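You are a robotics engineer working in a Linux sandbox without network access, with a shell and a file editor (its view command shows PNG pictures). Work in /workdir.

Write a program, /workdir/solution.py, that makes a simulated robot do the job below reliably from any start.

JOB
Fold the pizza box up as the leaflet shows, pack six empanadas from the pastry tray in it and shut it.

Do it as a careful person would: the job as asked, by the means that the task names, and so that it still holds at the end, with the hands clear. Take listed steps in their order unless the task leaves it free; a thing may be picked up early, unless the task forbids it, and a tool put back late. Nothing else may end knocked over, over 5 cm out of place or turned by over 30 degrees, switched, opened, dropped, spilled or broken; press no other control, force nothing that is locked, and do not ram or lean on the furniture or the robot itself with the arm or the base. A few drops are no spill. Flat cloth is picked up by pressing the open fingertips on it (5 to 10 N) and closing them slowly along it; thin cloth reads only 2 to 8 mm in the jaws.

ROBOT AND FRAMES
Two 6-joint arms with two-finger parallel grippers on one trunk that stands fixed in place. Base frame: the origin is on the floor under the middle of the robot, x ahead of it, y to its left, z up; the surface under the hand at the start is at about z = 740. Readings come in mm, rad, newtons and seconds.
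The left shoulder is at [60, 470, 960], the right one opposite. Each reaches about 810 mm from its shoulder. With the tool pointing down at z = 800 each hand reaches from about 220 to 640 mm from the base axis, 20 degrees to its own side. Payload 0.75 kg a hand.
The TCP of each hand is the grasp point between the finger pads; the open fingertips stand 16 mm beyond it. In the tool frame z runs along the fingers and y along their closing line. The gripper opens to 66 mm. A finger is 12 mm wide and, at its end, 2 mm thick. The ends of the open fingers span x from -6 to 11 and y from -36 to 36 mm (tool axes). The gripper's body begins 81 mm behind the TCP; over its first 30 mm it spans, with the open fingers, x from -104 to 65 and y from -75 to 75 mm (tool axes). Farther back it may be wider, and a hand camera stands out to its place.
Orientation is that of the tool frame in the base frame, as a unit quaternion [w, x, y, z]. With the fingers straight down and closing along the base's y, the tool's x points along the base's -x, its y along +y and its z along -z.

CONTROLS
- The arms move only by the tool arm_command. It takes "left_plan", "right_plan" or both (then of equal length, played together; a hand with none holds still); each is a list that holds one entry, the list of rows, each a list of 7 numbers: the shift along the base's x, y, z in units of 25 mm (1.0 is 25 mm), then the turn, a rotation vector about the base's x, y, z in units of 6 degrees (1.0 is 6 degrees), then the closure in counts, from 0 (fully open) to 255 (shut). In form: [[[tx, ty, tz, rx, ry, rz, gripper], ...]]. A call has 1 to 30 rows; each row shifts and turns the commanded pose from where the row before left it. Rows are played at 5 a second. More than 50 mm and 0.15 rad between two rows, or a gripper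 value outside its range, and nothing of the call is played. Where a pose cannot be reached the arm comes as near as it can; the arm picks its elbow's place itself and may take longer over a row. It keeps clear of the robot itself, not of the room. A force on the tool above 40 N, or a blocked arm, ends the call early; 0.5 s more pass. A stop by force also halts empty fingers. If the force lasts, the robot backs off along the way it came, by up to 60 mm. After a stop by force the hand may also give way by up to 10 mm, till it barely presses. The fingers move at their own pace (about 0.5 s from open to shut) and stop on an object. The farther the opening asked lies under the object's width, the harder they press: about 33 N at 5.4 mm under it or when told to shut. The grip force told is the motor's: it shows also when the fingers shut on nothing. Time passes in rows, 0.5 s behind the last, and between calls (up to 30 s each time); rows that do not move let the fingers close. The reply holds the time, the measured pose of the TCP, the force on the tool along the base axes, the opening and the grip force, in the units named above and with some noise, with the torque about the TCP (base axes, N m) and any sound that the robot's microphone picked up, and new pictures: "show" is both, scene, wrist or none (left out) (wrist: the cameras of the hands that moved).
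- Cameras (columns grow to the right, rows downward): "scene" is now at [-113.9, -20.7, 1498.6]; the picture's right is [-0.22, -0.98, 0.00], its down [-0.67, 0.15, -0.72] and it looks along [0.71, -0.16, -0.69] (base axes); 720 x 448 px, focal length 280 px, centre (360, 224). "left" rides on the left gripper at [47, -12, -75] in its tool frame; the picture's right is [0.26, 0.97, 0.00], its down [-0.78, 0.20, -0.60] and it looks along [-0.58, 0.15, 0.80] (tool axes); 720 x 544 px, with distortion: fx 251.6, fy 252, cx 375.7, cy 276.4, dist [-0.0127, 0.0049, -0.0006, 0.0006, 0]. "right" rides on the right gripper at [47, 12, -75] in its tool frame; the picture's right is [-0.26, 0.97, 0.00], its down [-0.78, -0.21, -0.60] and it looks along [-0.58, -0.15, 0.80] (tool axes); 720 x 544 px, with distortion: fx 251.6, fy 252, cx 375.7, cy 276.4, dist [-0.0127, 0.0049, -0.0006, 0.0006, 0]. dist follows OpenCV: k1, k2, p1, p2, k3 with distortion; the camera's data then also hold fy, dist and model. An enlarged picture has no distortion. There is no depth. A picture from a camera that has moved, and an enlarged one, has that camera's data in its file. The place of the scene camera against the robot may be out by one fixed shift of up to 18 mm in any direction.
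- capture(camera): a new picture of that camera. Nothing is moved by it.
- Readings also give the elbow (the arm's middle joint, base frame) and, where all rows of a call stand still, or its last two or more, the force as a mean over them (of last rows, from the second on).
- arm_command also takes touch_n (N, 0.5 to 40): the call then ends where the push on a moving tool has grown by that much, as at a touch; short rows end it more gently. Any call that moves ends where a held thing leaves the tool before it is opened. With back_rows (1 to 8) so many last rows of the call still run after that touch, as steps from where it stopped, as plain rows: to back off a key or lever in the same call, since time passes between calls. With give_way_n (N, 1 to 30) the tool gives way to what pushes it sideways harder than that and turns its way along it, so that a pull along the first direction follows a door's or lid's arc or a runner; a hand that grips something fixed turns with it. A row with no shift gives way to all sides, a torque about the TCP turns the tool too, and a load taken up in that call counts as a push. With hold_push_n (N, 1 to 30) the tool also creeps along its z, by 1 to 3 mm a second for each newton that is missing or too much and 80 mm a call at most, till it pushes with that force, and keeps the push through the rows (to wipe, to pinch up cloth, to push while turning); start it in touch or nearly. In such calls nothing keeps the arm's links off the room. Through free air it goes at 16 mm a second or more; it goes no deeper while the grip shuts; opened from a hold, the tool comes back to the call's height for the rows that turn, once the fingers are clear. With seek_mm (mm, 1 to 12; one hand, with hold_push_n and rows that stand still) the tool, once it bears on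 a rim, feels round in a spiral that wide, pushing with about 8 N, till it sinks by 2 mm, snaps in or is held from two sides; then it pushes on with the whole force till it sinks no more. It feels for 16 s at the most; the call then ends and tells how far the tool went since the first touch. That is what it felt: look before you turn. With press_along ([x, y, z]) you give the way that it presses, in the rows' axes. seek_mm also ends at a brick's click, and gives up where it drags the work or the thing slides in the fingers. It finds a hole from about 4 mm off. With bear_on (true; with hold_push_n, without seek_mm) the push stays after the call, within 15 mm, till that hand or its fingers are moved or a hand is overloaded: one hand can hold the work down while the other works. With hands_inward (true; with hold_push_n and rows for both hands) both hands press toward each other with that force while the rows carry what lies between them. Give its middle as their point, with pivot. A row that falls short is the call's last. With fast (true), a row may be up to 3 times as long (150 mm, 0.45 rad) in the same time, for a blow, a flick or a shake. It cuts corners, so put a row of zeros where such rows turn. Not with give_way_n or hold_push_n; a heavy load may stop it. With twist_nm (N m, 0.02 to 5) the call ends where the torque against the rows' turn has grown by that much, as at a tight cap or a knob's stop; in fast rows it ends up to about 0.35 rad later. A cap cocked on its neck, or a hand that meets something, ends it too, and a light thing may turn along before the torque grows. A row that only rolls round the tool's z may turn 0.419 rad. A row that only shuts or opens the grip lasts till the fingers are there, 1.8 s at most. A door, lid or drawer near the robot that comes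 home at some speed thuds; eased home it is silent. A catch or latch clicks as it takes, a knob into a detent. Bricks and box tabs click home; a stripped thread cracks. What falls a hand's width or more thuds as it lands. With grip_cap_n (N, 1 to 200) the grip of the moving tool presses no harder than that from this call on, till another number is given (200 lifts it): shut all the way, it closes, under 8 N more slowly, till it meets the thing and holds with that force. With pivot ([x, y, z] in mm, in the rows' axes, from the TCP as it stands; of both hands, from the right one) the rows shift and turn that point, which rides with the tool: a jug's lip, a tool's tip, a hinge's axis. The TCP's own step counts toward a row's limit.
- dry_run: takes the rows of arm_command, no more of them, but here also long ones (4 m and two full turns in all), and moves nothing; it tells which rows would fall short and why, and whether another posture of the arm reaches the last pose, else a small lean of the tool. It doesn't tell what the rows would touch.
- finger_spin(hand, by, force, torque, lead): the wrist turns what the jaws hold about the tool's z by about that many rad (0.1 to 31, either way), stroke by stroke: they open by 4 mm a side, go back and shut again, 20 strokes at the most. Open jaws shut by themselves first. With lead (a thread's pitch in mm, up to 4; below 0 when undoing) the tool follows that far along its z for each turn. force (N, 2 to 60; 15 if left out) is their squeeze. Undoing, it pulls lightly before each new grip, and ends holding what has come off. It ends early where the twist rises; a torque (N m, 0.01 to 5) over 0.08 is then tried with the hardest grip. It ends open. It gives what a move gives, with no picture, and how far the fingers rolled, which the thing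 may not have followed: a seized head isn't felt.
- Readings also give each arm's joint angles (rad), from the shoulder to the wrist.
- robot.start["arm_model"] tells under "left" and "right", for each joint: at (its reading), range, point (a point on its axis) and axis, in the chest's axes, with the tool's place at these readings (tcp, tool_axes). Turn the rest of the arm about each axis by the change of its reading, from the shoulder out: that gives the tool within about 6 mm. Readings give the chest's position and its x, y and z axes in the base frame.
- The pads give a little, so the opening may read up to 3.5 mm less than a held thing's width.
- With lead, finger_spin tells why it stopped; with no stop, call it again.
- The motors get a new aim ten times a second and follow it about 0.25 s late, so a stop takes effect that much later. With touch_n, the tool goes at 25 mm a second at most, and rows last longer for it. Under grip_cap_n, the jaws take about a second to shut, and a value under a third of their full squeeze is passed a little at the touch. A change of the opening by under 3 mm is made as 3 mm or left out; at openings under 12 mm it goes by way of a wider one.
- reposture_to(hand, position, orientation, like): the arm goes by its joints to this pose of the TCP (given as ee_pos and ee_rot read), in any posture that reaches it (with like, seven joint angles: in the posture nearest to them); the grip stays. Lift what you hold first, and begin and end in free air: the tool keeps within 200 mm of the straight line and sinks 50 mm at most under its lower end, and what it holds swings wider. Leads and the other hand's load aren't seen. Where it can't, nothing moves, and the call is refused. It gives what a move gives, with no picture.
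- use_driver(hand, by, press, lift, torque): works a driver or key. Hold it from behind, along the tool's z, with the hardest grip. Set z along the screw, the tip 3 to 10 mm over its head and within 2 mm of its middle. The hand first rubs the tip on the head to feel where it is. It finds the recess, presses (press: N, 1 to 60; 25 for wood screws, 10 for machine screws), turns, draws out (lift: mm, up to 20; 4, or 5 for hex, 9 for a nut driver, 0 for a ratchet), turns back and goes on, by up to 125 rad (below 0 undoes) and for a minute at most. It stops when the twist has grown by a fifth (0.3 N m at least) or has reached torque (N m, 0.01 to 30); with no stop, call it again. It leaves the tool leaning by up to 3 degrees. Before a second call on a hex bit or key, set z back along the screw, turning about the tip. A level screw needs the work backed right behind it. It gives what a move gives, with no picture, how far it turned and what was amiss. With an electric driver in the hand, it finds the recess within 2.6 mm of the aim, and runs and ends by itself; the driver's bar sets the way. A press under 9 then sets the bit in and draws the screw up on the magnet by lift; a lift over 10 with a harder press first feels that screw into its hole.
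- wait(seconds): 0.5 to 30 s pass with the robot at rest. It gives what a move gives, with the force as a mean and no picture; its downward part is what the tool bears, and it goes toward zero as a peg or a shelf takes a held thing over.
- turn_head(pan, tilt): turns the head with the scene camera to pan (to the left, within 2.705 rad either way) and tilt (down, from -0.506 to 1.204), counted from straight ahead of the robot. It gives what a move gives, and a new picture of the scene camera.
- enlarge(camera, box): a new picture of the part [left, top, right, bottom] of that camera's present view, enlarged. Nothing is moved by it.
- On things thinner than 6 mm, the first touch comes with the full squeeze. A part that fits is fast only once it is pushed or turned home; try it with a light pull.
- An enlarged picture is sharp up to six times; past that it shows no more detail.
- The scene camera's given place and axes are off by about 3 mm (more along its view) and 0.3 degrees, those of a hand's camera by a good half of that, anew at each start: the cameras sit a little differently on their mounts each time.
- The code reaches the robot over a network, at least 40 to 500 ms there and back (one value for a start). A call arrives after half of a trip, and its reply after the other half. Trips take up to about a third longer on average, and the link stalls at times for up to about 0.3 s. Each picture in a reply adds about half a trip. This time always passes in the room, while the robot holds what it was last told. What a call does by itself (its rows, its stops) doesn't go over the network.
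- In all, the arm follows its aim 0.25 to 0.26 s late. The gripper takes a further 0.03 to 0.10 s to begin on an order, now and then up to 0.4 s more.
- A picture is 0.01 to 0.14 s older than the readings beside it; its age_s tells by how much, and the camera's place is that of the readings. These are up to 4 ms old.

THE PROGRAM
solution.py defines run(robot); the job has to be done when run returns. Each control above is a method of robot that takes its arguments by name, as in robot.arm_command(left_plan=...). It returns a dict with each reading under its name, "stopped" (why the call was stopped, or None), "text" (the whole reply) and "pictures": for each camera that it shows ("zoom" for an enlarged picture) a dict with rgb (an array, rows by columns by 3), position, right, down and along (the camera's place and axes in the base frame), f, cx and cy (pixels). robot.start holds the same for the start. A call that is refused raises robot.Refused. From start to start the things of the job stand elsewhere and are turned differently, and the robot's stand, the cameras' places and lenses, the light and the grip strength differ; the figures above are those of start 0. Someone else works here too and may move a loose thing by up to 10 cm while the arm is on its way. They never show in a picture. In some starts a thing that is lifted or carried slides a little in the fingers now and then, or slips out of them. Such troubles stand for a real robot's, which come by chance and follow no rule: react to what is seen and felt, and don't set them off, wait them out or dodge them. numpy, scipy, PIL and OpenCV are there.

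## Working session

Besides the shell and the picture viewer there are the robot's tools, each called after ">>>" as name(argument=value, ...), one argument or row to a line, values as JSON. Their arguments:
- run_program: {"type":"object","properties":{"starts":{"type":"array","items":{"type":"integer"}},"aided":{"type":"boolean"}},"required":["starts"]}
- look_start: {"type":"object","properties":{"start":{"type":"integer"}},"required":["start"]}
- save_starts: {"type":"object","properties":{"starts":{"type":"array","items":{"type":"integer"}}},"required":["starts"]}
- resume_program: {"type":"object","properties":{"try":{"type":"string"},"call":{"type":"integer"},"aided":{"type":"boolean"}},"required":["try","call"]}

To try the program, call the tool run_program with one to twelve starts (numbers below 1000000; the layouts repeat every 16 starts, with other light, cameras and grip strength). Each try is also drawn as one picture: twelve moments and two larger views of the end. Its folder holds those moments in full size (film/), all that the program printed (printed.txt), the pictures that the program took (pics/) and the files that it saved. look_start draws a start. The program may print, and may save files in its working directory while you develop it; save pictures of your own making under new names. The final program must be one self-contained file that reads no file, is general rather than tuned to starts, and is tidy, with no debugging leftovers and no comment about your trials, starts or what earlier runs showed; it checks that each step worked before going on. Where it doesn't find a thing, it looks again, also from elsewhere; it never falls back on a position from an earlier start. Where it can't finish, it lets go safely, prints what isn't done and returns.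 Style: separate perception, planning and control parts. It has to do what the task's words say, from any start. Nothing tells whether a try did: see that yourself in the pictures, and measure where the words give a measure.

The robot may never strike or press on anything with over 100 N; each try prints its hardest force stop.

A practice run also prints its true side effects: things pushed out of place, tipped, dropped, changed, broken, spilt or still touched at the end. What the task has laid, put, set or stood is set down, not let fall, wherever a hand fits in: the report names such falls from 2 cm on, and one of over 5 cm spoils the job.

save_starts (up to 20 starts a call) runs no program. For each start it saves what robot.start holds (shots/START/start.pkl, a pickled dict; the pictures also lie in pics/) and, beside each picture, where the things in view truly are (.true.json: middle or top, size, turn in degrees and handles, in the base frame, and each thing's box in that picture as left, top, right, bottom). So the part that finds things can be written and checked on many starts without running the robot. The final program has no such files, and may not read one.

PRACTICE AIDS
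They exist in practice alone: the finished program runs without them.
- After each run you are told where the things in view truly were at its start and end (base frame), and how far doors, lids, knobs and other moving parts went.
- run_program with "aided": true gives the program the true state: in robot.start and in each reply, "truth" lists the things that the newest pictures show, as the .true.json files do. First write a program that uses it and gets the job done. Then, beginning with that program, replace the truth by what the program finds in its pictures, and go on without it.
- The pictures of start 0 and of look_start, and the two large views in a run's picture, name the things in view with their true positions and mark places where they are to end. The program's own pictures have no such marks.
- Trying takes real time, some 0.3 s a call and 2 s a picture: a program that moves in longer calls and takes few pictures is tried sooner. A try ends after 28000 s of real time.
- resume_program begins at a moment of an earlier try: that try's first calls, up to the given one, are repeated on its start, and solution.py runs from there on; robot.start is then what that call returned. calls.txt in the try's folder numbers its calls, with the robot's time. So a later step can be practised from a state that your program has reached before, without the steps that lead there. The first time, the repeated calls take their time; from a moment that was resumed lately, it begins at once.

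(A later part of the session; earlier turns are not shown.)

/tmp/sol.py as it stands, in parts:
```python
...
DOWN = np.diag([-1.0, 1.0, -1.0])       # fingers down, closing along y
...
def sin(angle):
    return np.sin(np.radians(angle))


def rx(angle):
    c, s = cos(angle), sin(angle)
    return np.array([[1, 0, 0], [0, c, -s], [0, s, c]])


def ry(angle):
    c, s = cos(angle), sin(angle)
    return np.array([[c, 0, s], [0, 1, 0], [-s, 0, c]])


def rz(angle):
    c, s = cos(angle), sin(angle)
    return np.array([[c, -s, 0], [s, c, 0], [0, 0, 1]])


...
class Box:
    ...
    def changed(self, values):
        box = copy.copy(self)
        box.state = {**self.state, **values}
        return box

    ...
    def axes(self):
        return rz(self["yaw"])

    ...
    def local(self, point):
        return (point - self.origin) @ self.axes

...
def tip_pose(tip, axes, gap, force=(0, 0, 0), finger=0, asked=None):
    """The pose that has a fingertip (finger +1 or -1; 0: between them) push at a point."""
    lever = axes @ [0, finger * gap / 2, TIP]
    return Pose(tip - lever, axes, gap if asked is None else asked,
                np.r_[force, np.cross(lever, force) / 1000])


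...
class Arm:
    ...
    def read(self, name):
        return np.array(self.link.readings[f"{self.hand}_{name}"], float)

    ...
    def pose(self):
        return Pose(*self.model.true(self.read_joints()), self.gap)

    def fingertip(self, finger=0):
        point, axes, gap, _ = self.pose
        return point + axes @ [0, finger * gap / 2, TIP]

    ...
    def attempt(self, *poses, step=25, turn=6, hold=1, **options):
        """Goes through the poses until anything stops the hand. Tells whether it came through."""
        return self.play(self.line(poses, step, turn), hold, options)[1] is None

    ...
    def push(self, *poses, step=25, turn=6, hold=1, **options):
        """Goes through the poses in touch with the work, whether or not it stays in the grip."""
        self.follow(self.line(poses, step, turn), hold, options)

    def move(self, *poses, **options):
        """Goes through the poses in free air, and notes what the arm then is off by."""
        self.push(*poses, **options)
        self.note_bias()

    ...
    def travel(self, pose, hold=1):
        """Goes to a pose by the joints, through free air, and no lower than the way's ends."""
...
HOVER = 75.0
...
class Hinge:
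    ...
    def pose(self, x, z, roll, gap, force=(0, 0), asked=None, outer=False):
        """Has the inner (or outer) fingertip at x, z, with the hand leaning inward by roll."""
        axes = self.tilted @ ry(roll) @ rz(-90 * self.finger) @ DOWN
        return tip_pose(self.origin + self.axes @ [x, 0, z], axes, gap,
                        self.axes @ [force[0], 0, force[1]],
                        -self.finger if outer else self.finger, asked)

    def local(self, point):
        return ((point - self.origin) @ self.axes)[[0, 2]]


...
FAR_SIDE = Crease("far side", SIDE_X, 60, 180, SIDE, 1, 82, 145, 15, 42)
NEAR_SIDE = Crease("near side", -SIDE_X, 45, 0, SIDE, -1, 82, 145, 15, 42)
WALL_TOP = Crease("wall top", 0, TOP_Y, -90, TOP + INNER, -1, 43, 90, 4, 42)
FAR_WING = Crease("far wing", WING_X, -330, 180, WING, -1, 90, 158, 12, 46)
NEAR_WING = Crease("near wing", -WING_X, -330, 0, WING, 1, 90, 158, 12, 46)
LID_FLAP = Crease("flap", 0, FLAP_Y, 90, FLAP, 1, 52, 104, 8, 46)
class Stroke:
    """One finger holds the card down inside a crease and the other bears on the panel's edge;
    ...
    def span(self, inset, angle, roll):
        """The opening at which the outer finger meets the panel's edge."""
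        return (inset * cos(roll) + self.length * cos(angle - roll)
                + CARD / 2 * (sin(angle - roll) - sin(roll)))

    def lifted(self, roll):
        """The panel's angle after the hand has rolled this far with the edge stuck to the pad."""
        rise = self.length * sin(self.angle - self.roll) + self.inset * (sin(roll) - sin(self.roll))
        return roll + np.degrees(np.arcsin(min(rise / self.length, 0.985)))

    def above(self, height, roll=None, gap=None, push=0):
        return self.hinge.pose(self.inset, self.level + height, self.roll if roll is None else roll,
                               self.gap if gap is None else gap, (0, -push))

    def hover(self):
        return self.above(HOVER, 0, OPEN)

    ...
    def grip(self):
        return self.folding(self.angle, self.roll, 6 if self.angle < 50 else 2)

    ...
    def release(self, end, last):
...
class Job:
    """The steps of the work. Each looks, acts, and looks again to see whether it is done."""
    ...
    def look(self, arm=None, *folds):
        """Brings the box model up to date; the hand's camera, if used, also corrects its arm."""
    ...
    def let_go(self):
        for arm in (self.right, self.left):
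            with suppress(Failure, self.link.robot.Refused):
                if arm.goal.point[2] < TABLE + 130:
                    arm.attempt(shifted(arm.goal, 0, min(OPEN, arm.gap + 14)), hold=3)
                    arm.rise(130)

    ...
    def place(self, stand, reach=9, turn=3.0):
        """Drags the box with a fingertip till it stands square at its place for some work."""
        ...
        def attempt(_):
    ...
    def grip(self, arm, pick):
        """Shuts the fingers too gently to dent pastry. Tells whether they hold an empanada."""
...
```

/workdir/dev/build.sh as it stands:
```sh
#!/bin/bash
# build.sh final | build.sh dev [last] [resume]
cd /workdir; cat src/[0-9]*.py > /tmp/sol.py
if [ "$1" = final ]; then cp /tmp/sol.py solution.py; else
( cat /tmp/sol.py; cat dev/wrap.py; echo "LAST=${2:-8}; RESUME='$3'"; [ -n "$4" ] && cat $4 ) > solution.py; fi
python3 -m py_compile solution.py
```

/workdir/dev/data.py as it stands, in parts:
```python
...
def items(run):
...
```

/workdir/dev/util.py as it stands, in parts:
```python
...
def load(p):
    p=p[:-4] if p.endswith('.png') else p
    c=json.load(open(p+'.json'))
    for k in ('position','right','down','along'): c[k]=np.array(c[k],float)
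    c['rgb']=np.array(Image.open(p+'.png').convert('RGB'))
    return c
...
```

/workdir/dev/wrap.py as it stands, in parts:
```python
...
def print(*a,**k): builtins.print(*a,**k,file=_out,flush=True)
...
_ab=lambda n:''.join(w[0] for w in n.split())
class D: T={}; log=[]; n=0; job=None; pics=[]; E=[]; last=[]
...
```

```bash
cd /workdir/dev;  python3 - <<'E'
from rp import *
import glob,collections
np.set_printoptions(precision=2,suppress=True,linewidth=200)
R=[]
for run in sorted(glob.glob('/workdir/runs/06[0-4]*')+glob.glob('/workdir/runs/059*')):
  log=pickle.load(open(run+'/log.pkl','rb')); prev=None
  for j,(n,k,r,P) in enumerate(log):
    if n!='arm_command' or 'right_plan' not in k: continue
    rows=np.array(k['right_plan'][0])
    if prev is not None:
      r0,rows0=prev; z=abs(rows[0,:6]).max()<1e-6; bad="can't take that pose" in r['text']
      if z:
        dc=(rows[0,6]-rows0[-1,6])*66/255
        R.append((bad,'open' if dc<-1 else 'shut' if dc>1 else 'same',r0['right_force'][2]>8,len(rows)>1 and abs(rows[1,:6]).max()>1e-6))
        if bad and run[-12:].startswith(('064','/064','s/064')) or (bad and '064' in run): print(run[-8:],j+1,r0['right_ee_pos'],np.degrees(np.delete(r0['right_joint angles'],2)).round(),'->',r['right_ee_pos'],np.degrees(np.delete(r['right_joint angles'],2)).round(),round(r['time_s']-r0['time_s'],1),r0['right_finger_gap'],r['right_finger_gap'],r0['right_finger_force']); print(rows[:3]); last=r['text']
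    prev=r,rows
for k,v in sorted(collections.Counter(R).items()): print(k,v)
print(last[-600:])
E
```

```text
_start13 114 [393.8, -132.7, 772.4] [ 36.  34. 106.  47.  31.  -5.] -> [393.4, -129.7, 775.7] [ 36.  33. 106.  47.  31.  -5.] 1.7 53.6 65.5 6.0
[[ 0.    0.    0.   -0.   -0.    0.    0.  ]
 [ 0.01  0.34 -0.07 -0.76  0.02  0.08  0.  ]
 [ 0.04  0.2   0.03 -0.75 -0.05  0.01  0.  ]]
_start13 136 [571.9, -655.5, 762.0] [-21.  48.  74.   5.  51.  61.] -> [571.2, -655.8, 763.7] [-21.  47.  74.   5.  51.  61.] 2.1 49.3 65.2 0.6
[[ 0.    0.    0.    0.    0.   -0.    0.  ]
 [ 0.32  0.03  0.04 -0.08  0.53  0.04  0.  ]
 [ 0.22 -0.03  0.12 -0.06  0.5   0.02  0.  ]]
_start13 187 [319.0, -677.9, 762.3] [-36.  25. 120.  -8.  41.  57.] -> [319.3, -678.8, 763.6] [-36.  25. 120.  -8.  41.  57.] 2.1 49.7 64.8 0.1
[[-0.    0.   -0.    0.    0.    0.    0.  ]
 [-0.2  -0.04  0.1  -0.04 -0.9  -0.04  0.  ]
 [-0.06 -0.1   0.06 -0.08 -0.86 -0.01  0.  ]]
4_start6 131 [385.1, -155.0, 771.5] [ 34.  32. 109.  48.  33.  -7.] -> [385.3, -152.8, 774.1] [ 34.  32. 109.  48.  33.  -7.] 1.5 56.3 65.3 7.8
[[ 0.    0.    0.    0.    0.   -0.    0.  ]
 [ 0.02  0.32 -0.08 -0.83  0.01  0.08  0.  ]
 [ 0.06  0.2   0.06 -0.8  -0.08  0.    0.  ]]
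4_start6 152 [554.7, -659.6, 762.9] [-23.  45.  79.   5.  48.  63.] -> [554.9, -659.6, 764.4] [-22.  45.  79.   5.  48.  63.] 1.9 54.4 65.3 0.1
[[ 0.    0.    0.   -0.   -0.   -0.    0.  ]
 [ 0.35  0.    0.04 -0.09  0.71  0.02  0.  ]
 [ 0.23 -0.05  0.11 -0.06  0.68 -0.    0.  ]]
(False, 'open', False, np.False_) 3
(False, 'open', False, np.True_) 18
(False, 'open', True, np.True_) 373
(False, 'same', False, np.False_) 36
(False, 'same', True, np.False_) 47
(False, 'same', True, np.True_) 2
(True, 'open', True, np.True_) 33
t: [0.051, 0.699, 0.711, 0.057]
right_force: [1.4, 0.4, 2.4]
right_ft_torque: [0.09, 0.11, 0.0]
right_finger_gap: 65.3
right_finger_force: 0.0
right_joint angles: [-0.391, 0.785, 0.0, 1.382, 0.093, 0.84, 1.105]
right_elbow: [295.0, -567.0, 1129.9]
right hand out of reach, approached as far as the arm can: row 1 (row 1: the arm can't take that pose from this posture; short by 0.0 mm and 0.052 rad)
right joints allow a turn about the tool's z of: [1.92, -4.014]
chest position: [-0.2, 0.1, 959.9]
chest axes: [[1.0, 0.0, 0.0], [0.0, 1.0, -0.0001], [0.0, 0.0001, 1.0]]
head pan, tilt: [-0.201, 0.85]
```

```bash
cd /workdir; cat > dev/x7.py <<'E'

VAR=[dict(n='E',N=14,P=21,lat=9,k=1.),dict(n='F',N=17,P=21,lat=9,k=.5),dict(n='G',N=13,P=17,lat=7,k=1.)]
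def trial(job,crease,v):
    arm=job.right; st=Stroke(job.box.changed({crease.panel:0.0}),crease,100); h=st.hinge; r0=st.roll; st.PUSH=v['P']
    arm.travel(st.above(HOVER)); arm.move(st.above(14))
    arm.push(st.above(3),st.above(-0.5),st.above(-0.5,push=9),step=4)
    x,st.level=h.local(arm.fingertip(h.finger)); x0=x-st.inset; st.inset=min(x,st.inset+1)
    sh=lambda r:v['k']*np.interp(r,[r0,1,13,45],[0,1.5,7,14])
    def P(r,sq=9):
        gap=st.span(st.inset,st.lifted(r),r); return h.pose(st.inset+sh(r),st.level,r,gap,(v['lat']*np.interp(r,[r0,1],[0,1]),-st.PUSH),gap-sq)
    ok=arm.attempt(st.above(0,push=st.PUSH),st.grip(),hold=4,grip_cap_n=8); S=[]
    def note():
        F=arm.read('force')@h.axes; xx,zz=h.local(arm.fingertip(h.finger)); T=D.T.get(crease.panel,np.nan)+(D.T['inner wall'] if crease is WALL_TOP else 0)
        S.append(f"[{T:.0f} g{arm.gap:.0f} n{arm.read('finger_force'):.0f} F{F[0]:.0f},{F[2]:.0f} x{xx-st.inset:.1f}]")
    x2,_=h.local(arm.fingertip(h.finger)); dx=x2-st.inset; st.inset=min(st.inset,x2+1)
    if ok: ok=arm.attempt(P(-1),P(1),hold=0)
    if ok: ok=arm.attempt(P(1),hold=2,grip_cap_n=v['N'],show='wrist'); note()
    if ok: ok=arm.attempt(*[P(r) for r in [*range(3,15,2),*range(15,46,3)]],hold=0,show='wrist'); note()
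    s=f"{v['n']} {_ab(crease.panel):3} x{x0:.1f} dx{dx:.1f} {' '.join(S)} /{st.lifted(45):.0f} {'' if ok else 'STOP'}"
    with suppress(Blocked):
        if ok: h.origin=h.origin+h.axes[:,0]*np.clip(h.local(arm.fingertip(h.finger))[0]-st.inset,0,sh(45)); arm.push(*st.release(st.lifted(45),45)[1:],hold=0,grip_cap_n=12)
    arm.move(st.hover(),hold=2,grip_cap_n=200)
    m=job.look(arm,{crease.panel:np.arange(-3,80,3.0)}); print('T',s,'rest',round(D.T.get(crease.panel),1),f'mv{m:.0f} #{D.n}')
def expt(job):
    k=int(abs(job.link.robot.start['right_joint angles'][0])*1e3)%3
    for i,(c,stand) in enumerate(((FAR_SIDE,'far side'),(NEAR_SIDE,'near side'),(WALL_TOP,'wall top'),(FAR_WING,'lid'),(NEAR_WING,'lid'),(LID_FLAP,'lid'))):
        for j in range(3):
            job.place(stand,18,6); job.right.travel(Stroke(job.box,c,70).hover(),hold=2)
            if j==0: job.look(job.right)
            try: trial(job,c,VAR[(i+k+j)%3])
            except Blocked as e: print('BL',e); job.let_go(); job.look()
            if D.T[c.panel]>5: break
Job.steps=lambda self:[('survey',self.survey),('x',lambda:expt(self))]
E
bash dev/build.sh dev 1 '' dev/x7.py
```

```text
(no output)
```

>>> run_program(
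  starts=[4,5,6,9,13],
  aided=true,
)

```text
start 4: the program ran to its end; ended at 477 s after 247 calls; force stops 0; side effects: none; picture: runs/065_start4/film.png
truly, at the start (base frame, mm): pizza box middle [473.0, -325.0, 741.0], turned -169.0 degrees; empanada middle [582.0, 160.0, 758.0], turned -93.0 degrees; pizza box inside top [473.0, -327.0, 743.0], turned -169.0 degrees; empanada middle [500.0, 168.0, 758.0], turned -97.0 degrees; empanada middle [406.0, 60.0, 758.0], turned -98.0 degrees; empanada middle [489.0, 52.0, 758.0], turned -92.0 degrees; empanada middle [571.0, 44.0, 758.0], turned -99.0 degrees; empanada middle [417.0, 176.0, 758.0], turned -91.0 degrees; pizza box wall top middle [440.0, -164.0, 741.0], turned to -0.0 degrees (shut 90.0, open 0.0); pizza box inner wall middle [435.0, -138.0, 741.0], turned to 0.0 degrees (shut 90.0, open 0.0); pizza box front wall middle [446.0, -192.0, 741.0], turned to -0.0 degrees (shut 90.0, open 0.0); pizza box right front ear middle [298.0, -220.0, 741.0], turned to 0.0 degrees (shut 90.0, open 0.0); pastry tray middle [495.0, 110.0, 746.0], turned -95.0 degrees; pizza box right side middle [324.0, -355.0, 741.0], turned to 0.0 degrees (shut 90.0, open 0.0); pizza box left front ear middle [594.0, -161.0, 741.0], turned to 0.0 degrees (shut 90.0, open 0.0); pizza box left side middle [621.0, -296.0, 741.0], turned to 0.0 degrees (shut 90.0, open 0.0)
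truly, at the end (base frame, mm): pizza box middle [418.0, -313.0, 742.0], turned -178.0 degrees; empanada middle [582.0, 160.0, 758.0], turned -93.0 degrees; pizza box inside top [418.0, -314.0, 743.0], turned -178.0 degrees; empanada middle [500.0, 168.0, 758.0], turned -97.0 degrees; empanada middle [406.0, 60.0, 758.0], turned -98.0 degrees; empanada middle [489.0, 52.0, 758.0], turned -92.0 degrees; empanada middle [571.0, 44.0, 758.0], turned -99.0 degrees; empanada middle [417.0, 176.0, 758.0], turned -91.0 degrees; pizza box lid flap middle [433.0, -705.0, 749.0], turned to 22.5 degrees (shut 90.0, open 0.0); pizza box lid middle [428.0, -580.0, 741.0], turned to 0.0 degrees (shut 90.0, open 0.0); pizza box left lid wing middle [568.0, -578.0, 749.0], turned to 23.2 degrees (shut 90.0, open 0.0); pizza box right lid wing middle [287.0, -589.0, 745.0], turned to 10.4 degrees (shut 90.0, open 0.0); pizza box back wall middle [423.0, -449.0, 741.0], turned to 0.0 degrees (shut 90.0, open 0.0); pizza box left back ear middle [574.0, -443.0, 746.0], turned to 0.1 degrees (shut 90.0, open 0.0); pizza box right back ear middle [272.0, -454.0, 742.0], turned to 0.0 degrees (shut 90.0, open 0.0)
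truly, parts that move: pizza box wall top turns from 90 (shut) to 0 (open) degrees: -0 at the start, -0 to 5.2 on the way, 5.2 at the end; pizza box inner wall turns from 90 (shut) to 0 (open) degrees: 0 at the start, -0.3 to 1.8 on the way, -0.3 at the end; pizza box front wall turns from 90 (shut) to 0 (open) degrees: -0 at the start, -0.1 to 0.1 on the way, -0 at the end; pizza box right front ear turns from 90 (shut) to 0 (open) degrees: 0 at the start, -0.1 to 0 on the way, -0 at the end; pizza box right side turns from 90 (shut) to 0 (open) degrees: 0 at the start, 0 to 4.8 on the way, 0.3 at the end; pizza box left front ear turns from 90 (shut) to 0 (open) degrees: 0 at the start, 0 to 0 on the way, -0 at the end; pizza box left side turns from 90 (shut) to 0 (open) degrees: 0 at the start, 0 to 10.3 on the way, 10.3 at the end; pizza box right lid wing turns from 90 (shut) to 0 (open) degrees: 0 at the start, 0 to 10.4 on the way, 10.4 at the end

start 5: the program ran to its end; ended at 559 s after 288 calls; force stops 1, the hardest at 40 N; side effects: none; picture: runs/065_start5/film.png
truly, at the start (base frame, mm): pizza box middle [397.0, -354.0, 741.0], turned 180.0 degrees; empanada middle [448.0, -16.0, 758.0], turned -89.0 degrees; pizza box inside top [397.0, -356.0, 743.0], turned 180.0 degrees; empanada middle [531.0, -18.0, 758.0], turned -96.0 degrees; empanada middle [368.0, 103.0, 758.0], turned -88.0 degrees; empanada middle [365.0, -13.0, 758.0], turned -95.0 degrees; empanada middle [534.0, 98.0, 758.0], turned -90.0 degrees; empanada middle [451.0, 100.0, 758.0], turned -94.0 degrees; pizza box front wall middle [397.0, -218.0, 741.0], turned to -0.0 degrees (shut 90.0, open 0.0); pizza box wall top middle [397.0, -190.0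, 741.0], turned to -0.0 degrees (shut 90.0, open 0.0); pizza box inner wall middle [397.0, -163.0, 741.0], turned to 0.0 degrees (shut 90.0, open 0.0); pizza box right front ear middle [246.0, -216.0, 741.0], turned to 0.0 degrees (shut 90.0, open 0.0); pizza box right side middle [245.0, -354.0, 741.0], turned to 0.0 degrees (shut 90.0, open 0.0); pizza box left front ear middle [548.0, -217.0, 741.0], turned to 0.0 degrees (shut 90.0, open 0.0); pizza box left side middle [548.0, -354.0, 741.0], turned to 0.0 degrees (shut 90.0, open 0.0); pastry tray middle [450.0, 42.0, 746.0], turned -92.0 degrees
truly, at the end (base frame, mm): pizza box middle [416.0, -320.0, 742.0], turned -179.0 degrees; empanada middle [448.0, -16.0, 758.0], turned -89.0 degrees; pizza box inside top [416.0, -322.0, 743.0], turned -179.0 degrees; empanada middle [531.0, -18.0, 758.0], turned -96.0 degrees; empanada middle [368.0, 103.0, 758.0], turned -88.0 degrees; empanada middle [365.0, -13.0, 758.0], turned -95.0 degrees; empanada middle [534.0, 98.0, 758.0], turned -90.0 degrees; empanada middle [451.0, 100.0, 758.0], turned -94.0 degrees; pizza box lid flap middle [420.0, -713.0, 748.0], turned to 19.2 degrees (shut 90.0, open 0.0); pizza box lid middle [418.0, -587.0, 741.0], turned to 0.0 degrees (shut 90.0, open 0.0); pizza box right lid wing middle [277.0, -592.0, 742.0], turned to 0.1 degrees (shut 90.0, open 0.0); pizza box left lid wing middle [560.0, -589.0, 742.0], turned to 0.3 degrees (shut 90.0, open 0.0); pizza box back wall middle [417.0, -456.0, 742.0], turned to -0.0 degrees (shut 90.0, open 0.0); pizza box right back ear middle [266.0, -457.0, 742.0], turned to 0.0 degrees (shut 90.0, open 0.0); pizza box left back ear middle [568.0, -454.0, 742.0], turned to 0.1 degrees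 (shut 90.0, open 0.0); pizza box right side middle [264.0, -322.0, 742.0], turned to 0.5 degrees (shut 90.0, open 0.0)
truly, parts that move: pizza box front wall turns from 90 (shut) to 0 (open) degrees: -0 at the start, -0.1 to 0.2 on the way, -0 at the end; pizza box wall top turns from 90 (shut) to 0 (open) degrees: -0 at the start, -0 to 24 on the way, 7 at the end; pizza box inner wall turns from 90 (shut) to 0 (open) degrees: 0 at the start, -1.3 to 29.8 on the way, 9.2 at the end; pizza box right front ear turns from 90 (shut) to 0 (open) degrees: 0 at the start, 0 to 0 on the way, -0 at the end; pizza box right side turns from 90 (shut) to 0 (open) degrees: 0 at the start, 0 to 4.9 on the way, 0.5 at the end; pizza box left front ear turns from 90 (shut) to 0 (open) degrees: 0 at the start, 0 to 0 on the way, -0 at the end; pizza box left side turns from 90 (shut) to 0 (open) degrees: 0 at the start, 0 to 4.3 on the way, 1.4 at the end; pizza box lid turns from 90 (shut) to 0 (open) degrees: 0 at the start, 0 to 0.1 on the way, 0 at the end

start 6: the program ran to its end; ended at 599 s after 299 calls; force stops 1, the hardest at 40 N; side effects: none; picture: runs/065_start6/film.png
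truly, at the start (base frame, mm): pizza box middle [403.0, -372.0, 741.0], turned -178.0 degrees; empanada middle [327.0, -11.0, 758.0], turned -92.0 degrees; pizza box inside top [403.0, -374.0, 743.0], turned -178.0 degrees; empanada middle [421.0, 96.0, 758.0], turned -93.0 degrees; empanada middle [256.0, 112.0, 758.0], turned -91.0 degrees; empanada middle [410.0, -19.0, 758.0], turned -99.0 degrees; empanada middle [338.0, 104.0, 758.0], turned -97.0 degrees; empanada middle [245.0, -3.0, 758.0], turned -98.0 degrees; pastry tray middle [333.0, 46.0, 746.0], turned -95.0 degrees; pizza box front wall middle [398.0, -236.0, 741.0], turned to -0.0 degrees (shut 90.0, open 0.0); pizza box wall top middle [397.0, -208.0, 741.0], turned to -0.0 degrees (shut 90.0, open 0.0); pizza box inner wall middle [396.0, -181.0, 741.0], turned to 0.0 degrees (shut 90.0, open 0.0); pizza box right side middle [251.0, -378.0, 741.0], turned to 0.0 degrees (shut 90.0, open 0.0); pizza box left side middle [554.0, -367.0, 741.0], turned to 0.0 degrees (shut 90.0, open 0.0); pizza box back wall middle [407.0, -508.0, 741.0], turned to -0.0 degrees (shut 90.0, open 0.0); pizza box right front ear middle [247.0, -240.0, 741.0], turned to 0.0 degrees (shut 90.0, open 0.0)
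truly, at the end (base frame, mm): pizza box middle [431.0, -311.0, 742.0], turned 179.0 degrees; empanada middle [327.0, -11.0, 758.0], turned -92.0 degrees; pizza box inside top [431.0, -313.0, 743.0], turned 179.0 degrees; empanada middle [421.0, 96.0, 758.0], turned -93.0 degrees; empanada middle [256.0, 112.0, 758.0], turned -91.0 degrees; empanada middle [410.0, -19.0, 758.0], turned -99.0 degrees; empanada middle [338.0, 104.0, 758.0], turned -97.0 degrees; empanada middle [245.0, -3.0, 758.0], turned -98.0 degrees; pizza box lid flap middle [424.0, -704.0, 748.0], turned to 17.8 degrees (shut 90.0, open 0.0); pizza box lid middle [426.0, -578.0, 741.0], turned to 0.0 degrees (shut 90.0, open 0.0); pizza box left lid wing middle [567.0, -584.0, 742.0], turned to 0.1 degrees (shut 90.0, open 0.0); pizza box right lid wing middle [285.0, -579.0, 742.0], turned to 0.1 degrees (shut 90.0, open 0.0); pizza box back wall middle [428.0, -447.0, 742.0], turned to -0.0 degrees (shut 90.0, open 0.0); pizza box left back ear middle [579.0, -449.0, 742.0], turned to 0.1 degrees (shut 90.0, open 0.0); pizza box right back ear middle [278.0, -444.0, 742.0], turned to 0.1 degrees (shut 90.0, open 0.0); pizza box left side middle [582.0, -314.0, 742.0], turned to 0.1 degrees (shut 90.0, open 0.0)
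truly, parts that move: pizza box front wall turns from 90 (shut) to 0 (open) degrees: -0 at the start, -0.1 to 0.2 on the way, 0 at the end; pizza box wall top turns from 90 (shut) to 0 (open) degrees: -0 at the start, -0 to 25.5 on the way, 6.2 at the end; pizza box inner wall turns from 90 (shut) to 0 (open) degrees: 0 at the start, -1.2 to 24.5 on the way, 6.2 at the end; pizza box right side turns from 90 (shut) to 0 (open) degrees: 0 at the start, 0 to 4.5 on the way, 0.5 at the end; pizza box left side turns from 90 (shut) to 0 (open) degrees: 0 at the start, 0 to 4.5 on the way, 0.1 at the end; pizza box back wall turns from 90 (shut) to 0 (open) degrees: -0 at the start, -0.1 to -0 on the way, -0 at the end; pizza box right front ear turns from 90 (shut) to 0 (open) degrees: 0 at the start, 0 to 0 on the way, -0 at the end; pizza box left front ear turns from 90 (shut) to 0 (open) degrees: 0 at the start, 0 to 0.1 on the way, 0 at the end

start 9: the program ran to its end; ended at 555 s after 284 calls; force stops 0; side effects: none; picture: runs/065_start9/film.png
truly, at the start (base frame, mm): pizza box middle [373.0, -314.0, 741.0], turned 172.0 degrees; empanada middle [408.0, 30.0, 758.0], turned -97.0 degrees; pizza box inside top [373.0, -315.0, 743.0], turned 172.0 degrees; empanada middle [414.0, 146.0, 758.0], turned -91.0 degrees; empanada middle [248.0, 155.0, 758.0], turned -89.0 degrees; empanada middle [325.0, 34.0, 758.0], turned -90.0 degrees; empanada middle [331.0, 150.0, 758.0], turned -95.0 degrees; empanada middle [242.0, 39.0, 758.0], turned -96.0 degrees; pastry tray middle [328.0, 92.0, 746.0], turned -93.0 degrees; pizza box front wall middle [392.0, -179.0, 741.0], turned to -0.0 degrees (shut 90.0, open 0.0); pizza box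 wall top middle [396.0, -151.0, 741.0], turned to -0.0 degrees (shut 90.0, open 0.0); pizza box inner wall middle [400.0, -124.0, 741.0], turned to 0.0 degrees (shut 90.0, open 0.0); pizza box left front ear middle [542.0, -198.0, 741.0], turned to 0.0 degrees (shut 90.0, open 0.0); pizza box left side middle [523.0, -335.0, 741.0], turned to 0.0 degrees (shut 90.0, open 0.0); pizza box right front ear middle [243.0, -157.0, 741.0], turned to 0.0 degrees (shut 90.0, open 0.0); pizza box right side middle [224.0, -293.0, 741.0], turned to 0.0 degrees (shut 90.0, open 0.0)
truly, at the end (base frame, mm): pizza box middle [442.0, -321.0, 742.0], turned 179.0 degrees; empanada middle [408.0, 30.0, 758.0], turned -97.0 degrees; pizza box inside top [442.0, -323.0, 743.0], turned 179.0 degrees; empanada middle [414.0, 146.0, 758.0], turned -91.0 degrees; empanada middle [248.0, 155.0, 758.0], turned -89.0 degrees; empanada middle [325.0, 34.0, 758.0], turned -90.0 degrees; empanada middle [331.0, 150.0, 758.0], turned -95.0 degrees; empanada middle [242.0, 39.0, 758.0], turned -96.0 degrees; pizza box lid flap middle [438.0, -714.0, 747.0], turned to 17.0 degrees (shut 90.0, open 0.0); pizza box lid middle [439.0, -588.0, 741.0], turned to 0.0 degrees (shut 90.0, open 0.0); pizza box left lid wing middle [581.0, -593.0, 742.0], turned to 0.1 degrees (shut 90.0, open 0.0); pizza box right lid wing middle [298.0, -590.0, 742.0], turned to 0.1 degrees (shut 90.0, open 0.0); pizza box back wall middle [441.0, -457.0, 741.0], turned to 0.0 degrees (shut 90.0, open 0.0); pizza box left back ear middle [592.0, -458.0, 742.0], turned to 0.4 degrees (shut 90.0, open 0.0); pizza box right back ear middle [290.0, -455.0, 742.0], turned to 0.0 degrees (shut 90.0, open 0.0); pizza box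 left side middle [593.0, -323.0, 742.0], turned to 0.2 degrees (shut 90.0, open 0.0)
truly, parts that move: pizza box front wall turns from 90 (shut) to 0 (open) degrees: -0 at the start, -0.6 to 0.1 on the way, 0.1 at the end; pizza box wall top turns from 90 (shut) to 0 (open) degrees: -0 at the start, -0 to 23.5 on the way, 5.8 at the end; pizza box inner wall turns from 90 (shut) to 0 (open) degrees: 0 at the start, -0.9 to 26.5 on the way, 6.9 at the end; pizza box left front ear turns from 90 (shut) to 0 (open) degrees: 0 at the start, 0 to 0 on the way, 0 at the end; pizza box left side turns from 90 (shut) to 0 (open) degrees: 0 at the start, 0 to 3.7 on the way, 0.2 at the end; pizza box right front ear turns from 90 (shut) to 0 (open) degrees: 0 at the start, 0 to 0.1 on the way, 0.1 at the end; pizza box right side turns from 90 (shut) to 0 (open) degrees: 0 at the start, 0 to 4 on the way, 1 at the end; pizza box back wall turns from 90 (shut) to 0 (open) degrees: -0 at the start, -0.1 to -0 on the way, 0 at the end

start 13: the program ran to its end; ended at 531 s after 253 calls; force stops 2, the hardest at 49 N; side effects: none; picture: runs/065_start13/film.png
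truly, at the start (base frame, mm): pizza box middle [311.0, -311.0, 741.0], turned -176.0 degrees; empanada middle [258.0, 29.0, 758.0], turned -90.0 degrees; pizza box inside top [311.0, -313.0, 743.0], turned -176.0 degrees; empanada middle [423.0, 37.0, 758.0], turned -91.0 degrees; empanada middle [341.0, 33.0, 758.0], turned -84.0 degrees; empanada middle [335.0, 149.0, 758.0], turned -89.0 degrees; empanada middle [418.0, 153.0, 758.0], turned -85.0 degrees; empanada middle [252.0, 145.0, 758.0], turned -83.0 degrees; pastry tray middle [338.0, 91.0, 746.0], turned -87.0 degrees; pizza box front wall middle [302.0, -175.0, 741.0], turned to -0.0 degrees (shut 90.0, open 0.0); pizza box left front ear middle [452.0, -164.0, 741.0], turned to 0.0 degrees (shut 90.0, open 0.0); pizza box wall top middle [300.0, -147.0, 741.0], turned to -0.0 degrees (shut 90.0, open 0.0); pizza box inner wall middle [298.0, -120.0, 741.0], turned to 0.0 degrees (shut 90.0, open 0.0); pizza box left side middle [462.0, -301.0, 741.0], turned to 0.0 degrees (shut 90.0, open 0.0); pizza box leaflet middle [670.0, -224.0, 873.0], turned -94.0 degrees; pizza box right side middle [160.0, -322.0, 741.0], turned to 0.0 degrees (shut 90.0, open 0.0)
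truly, at the end (base frame, mm): pizza box middle [427.0, -311.0, 742.0], turned -174.0 degrees; empanada middle [258.0, 29.0, 758.0], turned -90.0 degrees; pizza box inside top [427.0, -313.0, 743.0], turned -174.0 degrees; empanada middle [423.0, 37.0, 758.0], turned -91.0 degrees; empanada middle [341.0, 33.0, 758.0], turned -84.0 degrees; empanada middle [335.0, 149.0, 758.0], turned -89.0 degrees; empanada middle [418.0, 153.0, 758.0], turned -85.0 degrees; empanada middle [252.0, 145.0, 758.0], turned -83.0 degrees; pizza box lid flap middle [466.0, -700.0, 752.0], turned to 31.8 degrees (shut 90.0, open 0.0); pizza box lid middle [454.0, -577.0, 741.0], turned to 0.0 degrees (shut 90.0, open 0.0); pizza box left lid wing middle [594.0, -566.0, 747.0], turned to 15.3 degrees (shut 90.0, open 0.0); pizza box right lid wing middle [313.0, -595.0, 742.0], turned to 0.1 degrees (shut 90.0, open 0.0); pizza box back wall middle [441.0, -447.0, 742.0], turned to -0.0 degrees (shut 90.0, open 0.0); pizza box right back ear middle [290.0, -461.0, 742.0], turned to 0.1 degrees (shut 90.0, open 0.0); pizza box left back ear middle [591.0, -431.0, 742.0], turned to 0.1 degrees (shut 90.0, open 0.0); pizza box right side middle [276.0, -326.0, 742.0], turned to 0.0 degrees (shut 90.0, open 0.0)
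truly, parts that move: pizza box front wall turns from 90 (shut) to 0 (open) degrees: -0 at the start, -0.1 to 0.1 on the way, 0 at the end; pizza box left front ear turns from 90 (shut) to 0 (open) degrees: 0 at the start, 0 to 0 on the way, 0 at the end; pizza box wall top turns from 90 (shut) to 0 (open) degrees: -0 at the start, -0 to 6.7 on the way, 6.7 at the end; pizza box inner wall turns from 90 (shut) to 0 (open) degrees: 0 at the start, -0.3 to 1.8 on the way, -0.3 at the end; pizza box left side turns from 90 (shut) to 0 (open) degrees: 0 at the start, 0 to 4.3 on the way, 0.2 at the end; pizza box right side turns from 90 (shut) to 0 (open) degrees: 0 at the start, 0 to 3.8 on the way, 0 at the end; pizza box back wall turns from 90 (shut) to 0 (open) degrees: -0 at the start, -0.1 to -0 on the way, -0 at the end; pizza box lid turns from 90 (shut) to 0 (open) degrees: 0 at the start, 0 to 0.1 on the way, 0 at the end
```

```bash
cd /workdir; for d in runs/065*; do echo $d; grep -h -E "^T |stop|BL|Trace|OOR" $d/out.txt | cut -c1-170; done
```

```text
runs/065_start13
T F fs  x2.4 dx-2.6 [4 g59 n16 F-12,22 x3.6] [1 g44 n0 F-8,22 x9.7] /58  rest 0.6 mv15 #66
T G fs  x0.4 dx-1.1 [4 g59 n12 F-12,19 x3.7] [0 g44 n0 F-8,19 x15.7] /59  rest 0.0 mv19 #78
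T E fs  x1.0 dx-1.6 [4 g60 n13 F-9,22 x4.5] [0 g47 n0 F-10,23 x16.1] /59  rest 0.0 mv18 #102
T G ns  x-4.5 dx-1.6 [4 g55 n12 F-9,21 x3.4] [0 g45 n0 F-11,18 x14.4] /54  rest 0.0 mv13 #134
   stop#139 right hand): the force on the tool passed its limit at 49 N 
T E ns  x-2.2 dx-3.0  /55 STOP rest 0.0 mv2 #142
   stop#147 right hand): the force on the tool passed its limit at 45 N 
T F ns  x-2.6 dx-1.4  /56 STOP rest 0.0 mv2 #150
T E wt  x0.3 dx-0.9 [4 g60 n13 F-11,18 x5.5] [6 g48 n0 F-10,20 x13.5] /55  rest 6.7 mv19 #170
T F fw  x0.1 dx0.0 [5 g62 n16 F-12,22 x4.4] [15 g42 n0 F-10,20 x9.5] /72  rest 15.3 mv12 #191
T G nw  x-3.4 dx-2.4 [4 g51 n10 F-6,8 x0.4] [0 g38 n0 F-8,12 x14.4] /66  rest 0.1 mv21 #206
T E nw  x-3.1 dx-1.5 [5 g58 n13 F-11,20 x2.1] [0 g40 n0 F-14,18 x13.7] /68  rest 0.1 mv13 #218
T F nw  x-2.4 dx-0.8 [5 g58 n16 F-12,26 x5.2] [0 g41 n0 F-12,21 x9.6] /69  rest 0.1 mv10 #230
T E f   x-0.2 dx-0.0 [6 g62 n13 F-13,24 x3.2] [62 g45 n8 F-7,25 x13.5] /70  rest 31.8 mv25 #250
runs/065_start4
T F fs  x-0.9 dx-1.2 [4 g59 n15 F-13,23 x4.3] [1 g48 n0 F-8,23 x9.9] /58  rest 0.6 mv12 #66
T G fs  x-0.1 dx-0.1 [5 g60 n12 F-13,17 x2.8] [2 g45 n0 F-5,18 x15.8] /59  rest 2.1 mv18 #78
T E fs  x0.2 dx-1.7 [5 g60 n12 F-13,25 x5.4] [10 g48 n0 F-9,23 x17.5] /58  rest 10.3 mv20 #90
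T G ns  x-2.4 dx-0.9 [3 g56 n12 F-8,16 x3.0] [1 g46 n0 F-10,15 x15.5] /57  rest 1.1 mv19 #110
T E ns  x-2.9 dx-0.9 [5 g58 n12 F-10,18 x3.3] [0 g44 n0 F-9,17 x15.3] /56  rest 0.4 mv22 #122
T F ns  x-1.6 dx-0.2 [5 g60 n16 F-8,20 x3.0] [0 g48 n0 F-13,23 x7.5] /57  rest 0.3 mv14 #140
T E wt  x-0.0 dx-1.0 [4 g60 n12 F-12,19 x5.4] [5 g48 n0 F-8,18 x14.7] /55  rest 5.1 mv18 #160
T F fw  x0.3 dx0.2 [5 g61 n16 F-17,23 x4.0] [1 g38 n0 F-8,27 x9.1] /72  rest 1.0 mv7 #181
   stop#189 held
T G fw  x-0.4 dx-1.8 [6 g59 n12 F-8,17 x3.3] [23 g42 n0 F1,6 x16.0] /71 STOP rest 23.2 mv24 #192
T G nw  x-2.6 dx-1.8 [3 g51 n6 F-4,9 x0.9] [1 g40 n0 F-8,10 x15.7] /68  rest 1.2 mv22 #213
T E nw  x-1.2 dx-1.1 [6 g60 n12 F-8,15 x4.4] [10 g40 n0 F-10,14 x13.7] /71  rest 10.4 mv19 #225
   stop#241 held
T E f   x-0.7 dx-0.8 [5 g61 n12 F-9,17 x5.5] [22 g41 n0 F-1,6 x16.0] /70 STOP rest 22.5 mv31 #244
runs/065_start5
T E fs  x-1.2 dx-3.0 [4 g55 n13 F-11,20 x2.9] [1 g42 n0 F-6,23 x16.7] /56  rest 0.7 mv18 #53
T F fs  x-1.7 dx-2.8 [4 g56 n16 F-14,22 x1.8] [1 g45 n0 F-5,25 x10.8] /56  rest 1.0 mv13 #71
T G fs  x2.9 dx-2.7 [4 g56 n13 F-12,16 x4.5] [3 g45 n0 F-6,17 x15.9] /58  rest 2.7 mv22 #83
   stop#111 right hand): the force on the tool passed its limit at 40 N 
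T F ns  x-3.4 dx-0.5 [4 g58 n16 F-7,15 x1.9] [1 g55 n0 F1,5 x1.5] /56 STOP rest 1.0 mv6 #114
T G ns  x-2.4 dx-0.5 [5 g58 n12 F-8,15 x3.4] [0 g46 n0 F-11,16 x15.0] /57  rest 0.3 mv16 #126
T E ns  x-1.8 dx-0.3 [4 g59 n12 F-11,22 x7.1] [0 g47 n0 F-11,19 x18.2] /57  rest 0.5 mv21 #144
T G wt  x1.4 dx-2.7 [4 g60 n13 F-6,12 x1.5] [3 g48 n0 F-6,14 x13.8] /54  rest 3.9 mv17 #164
T E wt  x-0.1 dx0.1 [7 g60 n12 F-13,22 x1.4] [54 g50 n3 F-10,23 x11.4] /54  rest 7.0 mv19 #176
T E fw  x-1.0 dx-0.9 [5 g61 n13 F-14,20 x5.4] [0 g42 n0 F-8,20 x17.6] /71  rest 0.1 mv15 #197
T F fw  x0.0 dx-2.1 [4 g60 n15 F-14,20 x5.5] [0 g42 n0 F-8,22 x12.1] /71  rest 0.3 mv10 #209
T G fw  x1.2 dx-5.8 [5 g57 n12 F-8,18 x1.8] [0 g41 n0 F-7,17 x14.7] /67  rest 0.3 mv15 #221
T F nw  x-1.4 dx-3.0 [4 g52 n8 F-5,10 x-0.6] [0 g41 n0 F-8,12 x9.1] /68  rest 0.4 mv14 #241
T G nw  x-1.1 dx-2.5 [6 g59 n13 F-8,16 x3.3] [0 g41 n0 F-8,11 x12.5] /69  rest 0.1 mv10 #253
T E nw  x-0.6 dx-2.2 [5 g60 n12 F-5,12 x6.0] [0 g39 n0 F-8,14 x17.0] /70  rest 0.1 mv14 #265
T G f   x-0.7 dx-0.7 [5 g60 n12 F-7,16 x6.4] [19 g41 n0 F-6,15 x15.2] /70  rest 19.2 mv23 #285
runs/065_start6
T F fs  x0.1 dx-0.8 [3 g59 n17 F-12,20 x5.2] [1 g44 n0 F-4,24 x12.1] /59  rest 1.1 mv14 #58
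T G fs  x1.2 dx-3.2 [4 g58 n11 F-8,16 x2.6] [0 g44 n0 F-8,16 x16.0] /58  rest 0.0 mv19 #70
T E fs  x0.8 dx0.0 [4 g61 n13 F-14,20 x5.2] [0 g48 n0 F-8,22 x19.2] /60  rest 0.1 mv19 #88
T G ns  x-1.7 dx-3.4 [2 g50 n3 F-4,8 x-1.7] [1 g44 n0 F-7,7 x14.0] /55  rest 1.3 mv14 #120
T E ns  x-2.9 dx-0.7 [4 g58 n14 F-9,15 x3.1] [1 g47 n0 F-10,17 x16.0] /56  rest 0.8 mv17 #132
   stop#146 right hand): the force on the tool passed its limit at 40 N 
T F ns  x-2.4 dx-2.2 [4 g58 n16 F-6,16 x3.1] [1 g56 n0 F1,8 x3.6] /56 STOP rest 0.6 mv8 #149
T E wt  x-1.2 dx-1.5 [4 g59 n14 F-11,19 x6.0] [2 g47 n0 F-9,19 x16.6] /53  rest 3.2 mv20 #169
T F wt  x0.8 dx-4.5 [5 g57 n16 F-10,18 x5.5] [50 g49 n5 F-7,19 x9.2] /52  rest 6.1 mv16 #187
T F fw  x1.5 dx-3.3 [4 g59 n16 F-12,20 x4.6] [0 g40 n0 F-10,21 x11.2] /70  rest 0.1 mv9 #207
T G fw  x0.7 dx-1.6 [5 g60 n11 F-11,17 x5.0] [0 g39 n0 F-9,16 x16.2] /72  rest 0.1 mv14 #219
T E fw  x0.9 dx-0.6 [4 g62 n14 F-12,21 x8.7] [0 g43 n0 F-10,21 x20.8] /73  rest 0.1 mv17 #231
T G nw  x-1.4 dx-5.5 [4 g55 n11 F-5,10 x1.7] [1 g41 n0 F-9,13 x13.6] /65  rest 0.7 mv16 #252
T E nw  x-3.9 dx-1.6 [5 g57 n13 F-8,19 x3.8] [0 g40 n0 F-10,17 x16.3] /67  rest 0.1 mv16 #264
T F nw  x-1.6 dx-1.1 [5 g60 n16 F-9,22 x3.3] [0 g39 n0 F-8,15 x10.3] /70  rest 0.1 mv10 #282
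T E f   x-0.6 dx-0.2 [5 g61 n14 F-8,19 x7.1] [18 g44 n0 F-9,18 x15.3] /70  rest 17.8 mv23 #296
runs/065_start9
T G fs  x0.3 dx-3.4 [3 g56 n12 F-8,17 x3.2] [1 g44 n0 F-6,16 x17.0] /57  rest 0.7 mv23 #66
T E fs  x-0.8 dx-1.9 [4 g58 n13 F-9,19 x6.6] [0 g48 n0 F-8,22 x19.2] /57  rest 0.0 mv21 #78
T F fs  x2.7 dx-2.8 [3 g58 n15 F-8,18 x6.5] [0 g44 n0 F-8,20 x12.8] /58  rest 0.1 mv16 #96
   !!#115 right hand OOR: row 5 (row 5: the arm would meet the robot's body; short by 3.0 mm and 0.017 rad)
   !!#116 right hand OOR: row 1 (row 1: the arm would meet the robot's body; short by 9.0 mm and 0.035 rad)
   !!#117 right hand OOR: row 1 (row 1: the arm would meet the robot's body; short by 7.0 mm and 0.017 rad)
T E ns  x-1.0 dx0.0  /58 STOP rest 0.1 mv0 #120
   !!#124 right hand OOR: row 6 (row 6: the arm would meet the robot's body; short by 4.0 mm and 0.017 rad)
   !!#125 right hand OOR: row 1 (row 1: the arm would meet the robot's body; short by 7.0 mm and 0.017 rad)
T F ns  x-1.7 dx0.0  /57 STOP rest 0.1 mv0 #128
T G ns  x-0.6 dx-2.4 [4 g58 n12 F-6,22 x-0.1] [1 g45 n0 F-9,12 x13.2] /57  rest 1.1 mv15 #146
T F wt  x-0.5 dx-0.5 [4 g60 n15 F-11,21 x3.8] [2 g48 n0 F-10,18 x7.5] /54  rest 3.0 mv13 #166
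T G wt  x-0.3 dx-3.4 [6 g58 n12 F-10,15 x2.8] [50 g49 n4 F-8,16 x13.7] /52  rest 5.7 mv21 #178
T G fw  x0.1 dx-2.6 [5 g59 n12 F-14,18 x4.3] [0 g42 n0 F-8,16 x16.6] /70  rest 0.1 mv17 #198
T E fw  x-0.5 dx-0.9 [5 g61 n12 F-16,22 x4.7] [0 g42 n0 F-10,20 x16.7] /71  rest 0.1 mv15 #210
T F fw  x-0.4 dx-1.6 [5 g61 n15 F-14,21 x5.7] [0 g42 n0 F-9,22 x11.6] /71  rest 0.1 mv10 #228
T E nw  x-2.4 dx-0.6 [5 g59 n12 F-7,20 x4.2] [0 g42 n0 F-11,18 x15.6] /69  rest 0.1 mv15 #243
T F nw  x-5.2 dx-1.5 [5 g56 n15 F-10,20 x1.8] [0 g40 n0 F-10,17 x8.8] /65  rest 0.1 mv10 #255
T G nw  x-1.7 dx-1.9 [6 g59 n12 F-10,16 x2.0] [0 g40 n0 F-11,15 x12.4] /69  rest 0.1 mv11 #267
T F f   x0.6 dx-1.2 [5 g62 n15 F-10,21 x5.0] [17 g40 n0 F-7,18 x7.4] /71  rest 17.0 mv17 #281
```

```bash
cd /workdir; cat > dev/x8.py <<'E'

def trial(job,crease,N,lat,g0,g1):
    arm=job.right; st=Stroke(job.box.changed({crease.panel:0.0}),crease,100); h=st.hinge; r0=st.roll
    def P(r,g,lat=0,sq=9,push=21,up=0,gap=None):
        gp=st.span(st.inset,st.lifted(r),r) if gap is None else gap
        axes=h.axes@ry(r)@rx(g)@rz(-90*h.finger)@DOWN
        return tip_pose(h.origin+h.axes@[st.inset,0,st.level+up+6*abs(sin(g))],axes,gp,h.axes@[lat,0,-push],h.finger,gp-sq)
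    A=lambda up,push=0:P(r0,g0,0,0,push,up,st.gap)
    arm.travel(A(HOVER)); arm.move(A(14)); arm.push(A(3),A(-.5),A(-.5,9),step=4)
    x,z=h.local(arm.fingertip(h.finger)); st.level=z-6*abs(sin(g0)); st.inset=min(x,st.inset+1)
    ok=arm.attempt(A(0,21),P(r0,g0,0,6),hold=4,grip_cap_n=8); S=[]
    x2,_=h.local(arm.fingertip(h.finger)); dx=x2-st.inset; st.inset=min(st.inset,x2+1)
    dz=lambda:h.local(arm.fingertip(-h.finger))[1]-h.local(arm.fingertip(h.finger))[1]; za=dz()
    def note():
        T=D.T[crease.panel]; S.append(f"{T:.1f}({sin(T)*crease.length-(dz()-za):.1f},{arm.gap:.0f},{arm.read('finger_force'):.0f})"); return T
    r=next(r for r in np.arange(0,9,.1) if st.lifted(r)>9.5)
    if ok: ok=arm.attempt(P(-1,g0,lat/2),P(r,g0,lat),hold=0)
    if ok: ok=arm.attempt(P(r,g0,lat),hold=2,grip_cap_n=N,show='wrist'); note()
    if ok and g1!=g0: ok=arm.attempt(*[P(r,g,lat) for g in np.linspace(g0,g1,9)[1:]],show='wrist'); note()
    for i in range(13):
        if not ok or D.T[crease.panel]<4 or D.T[crease.panel]>24: break
        r+=.7 if i<9 else 2; ok=arm.attempt(P(r,g1,lat),hold=0,show='wrist'); note()
    s=f"{_ab(crease.panel):3} N{N} lat{lat} g{g0},{g1} dx{dx:.1f} {' '.join(S)} {'' if ok else 'STOP'}"
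    with suppress(Blocked): arm.push(P(r-1,g1,0,0,5,0,66),P(r-2,g1,0,0,0,10,66),hold=0,grip_cap_n=200)
    arm.move(st.hover(),hold=2,grip_cap_n=200)
    m=job.look(arm,{crease.panel:np.arange(-3,80,3.0)}); print('T',s,'rest',round(D.T.get(crease.panel),1),f'#{D.n}')
def expt(job):
    for i,(c,stand) in enumerate(((FAR_SIDE,'far side'),(FAR_WING,'lid'))):
        for j,a in enumerate(((10,0,0,0),(17,6,0,0),(14,4,0,25),(14,4,-15,25),(14,4,15,15))):
            job.place(stand,18,6); job.right.travel(Stroke(job.box,c,70).hover(),hold=2)
            if j==0: job.look(job.right)
            try: trial(job,c,*a)
            except Blocked as e: print('BL',e); job.let_go(); job.look()
            if D.T[c.panel]>3: break
Job.steps=lambda self:[('survey',self.survey),('x',lambda:expt(self))]
E
bash dev/build.sh dev 1 '' dev/x8.py
```

```text
(no output)
```

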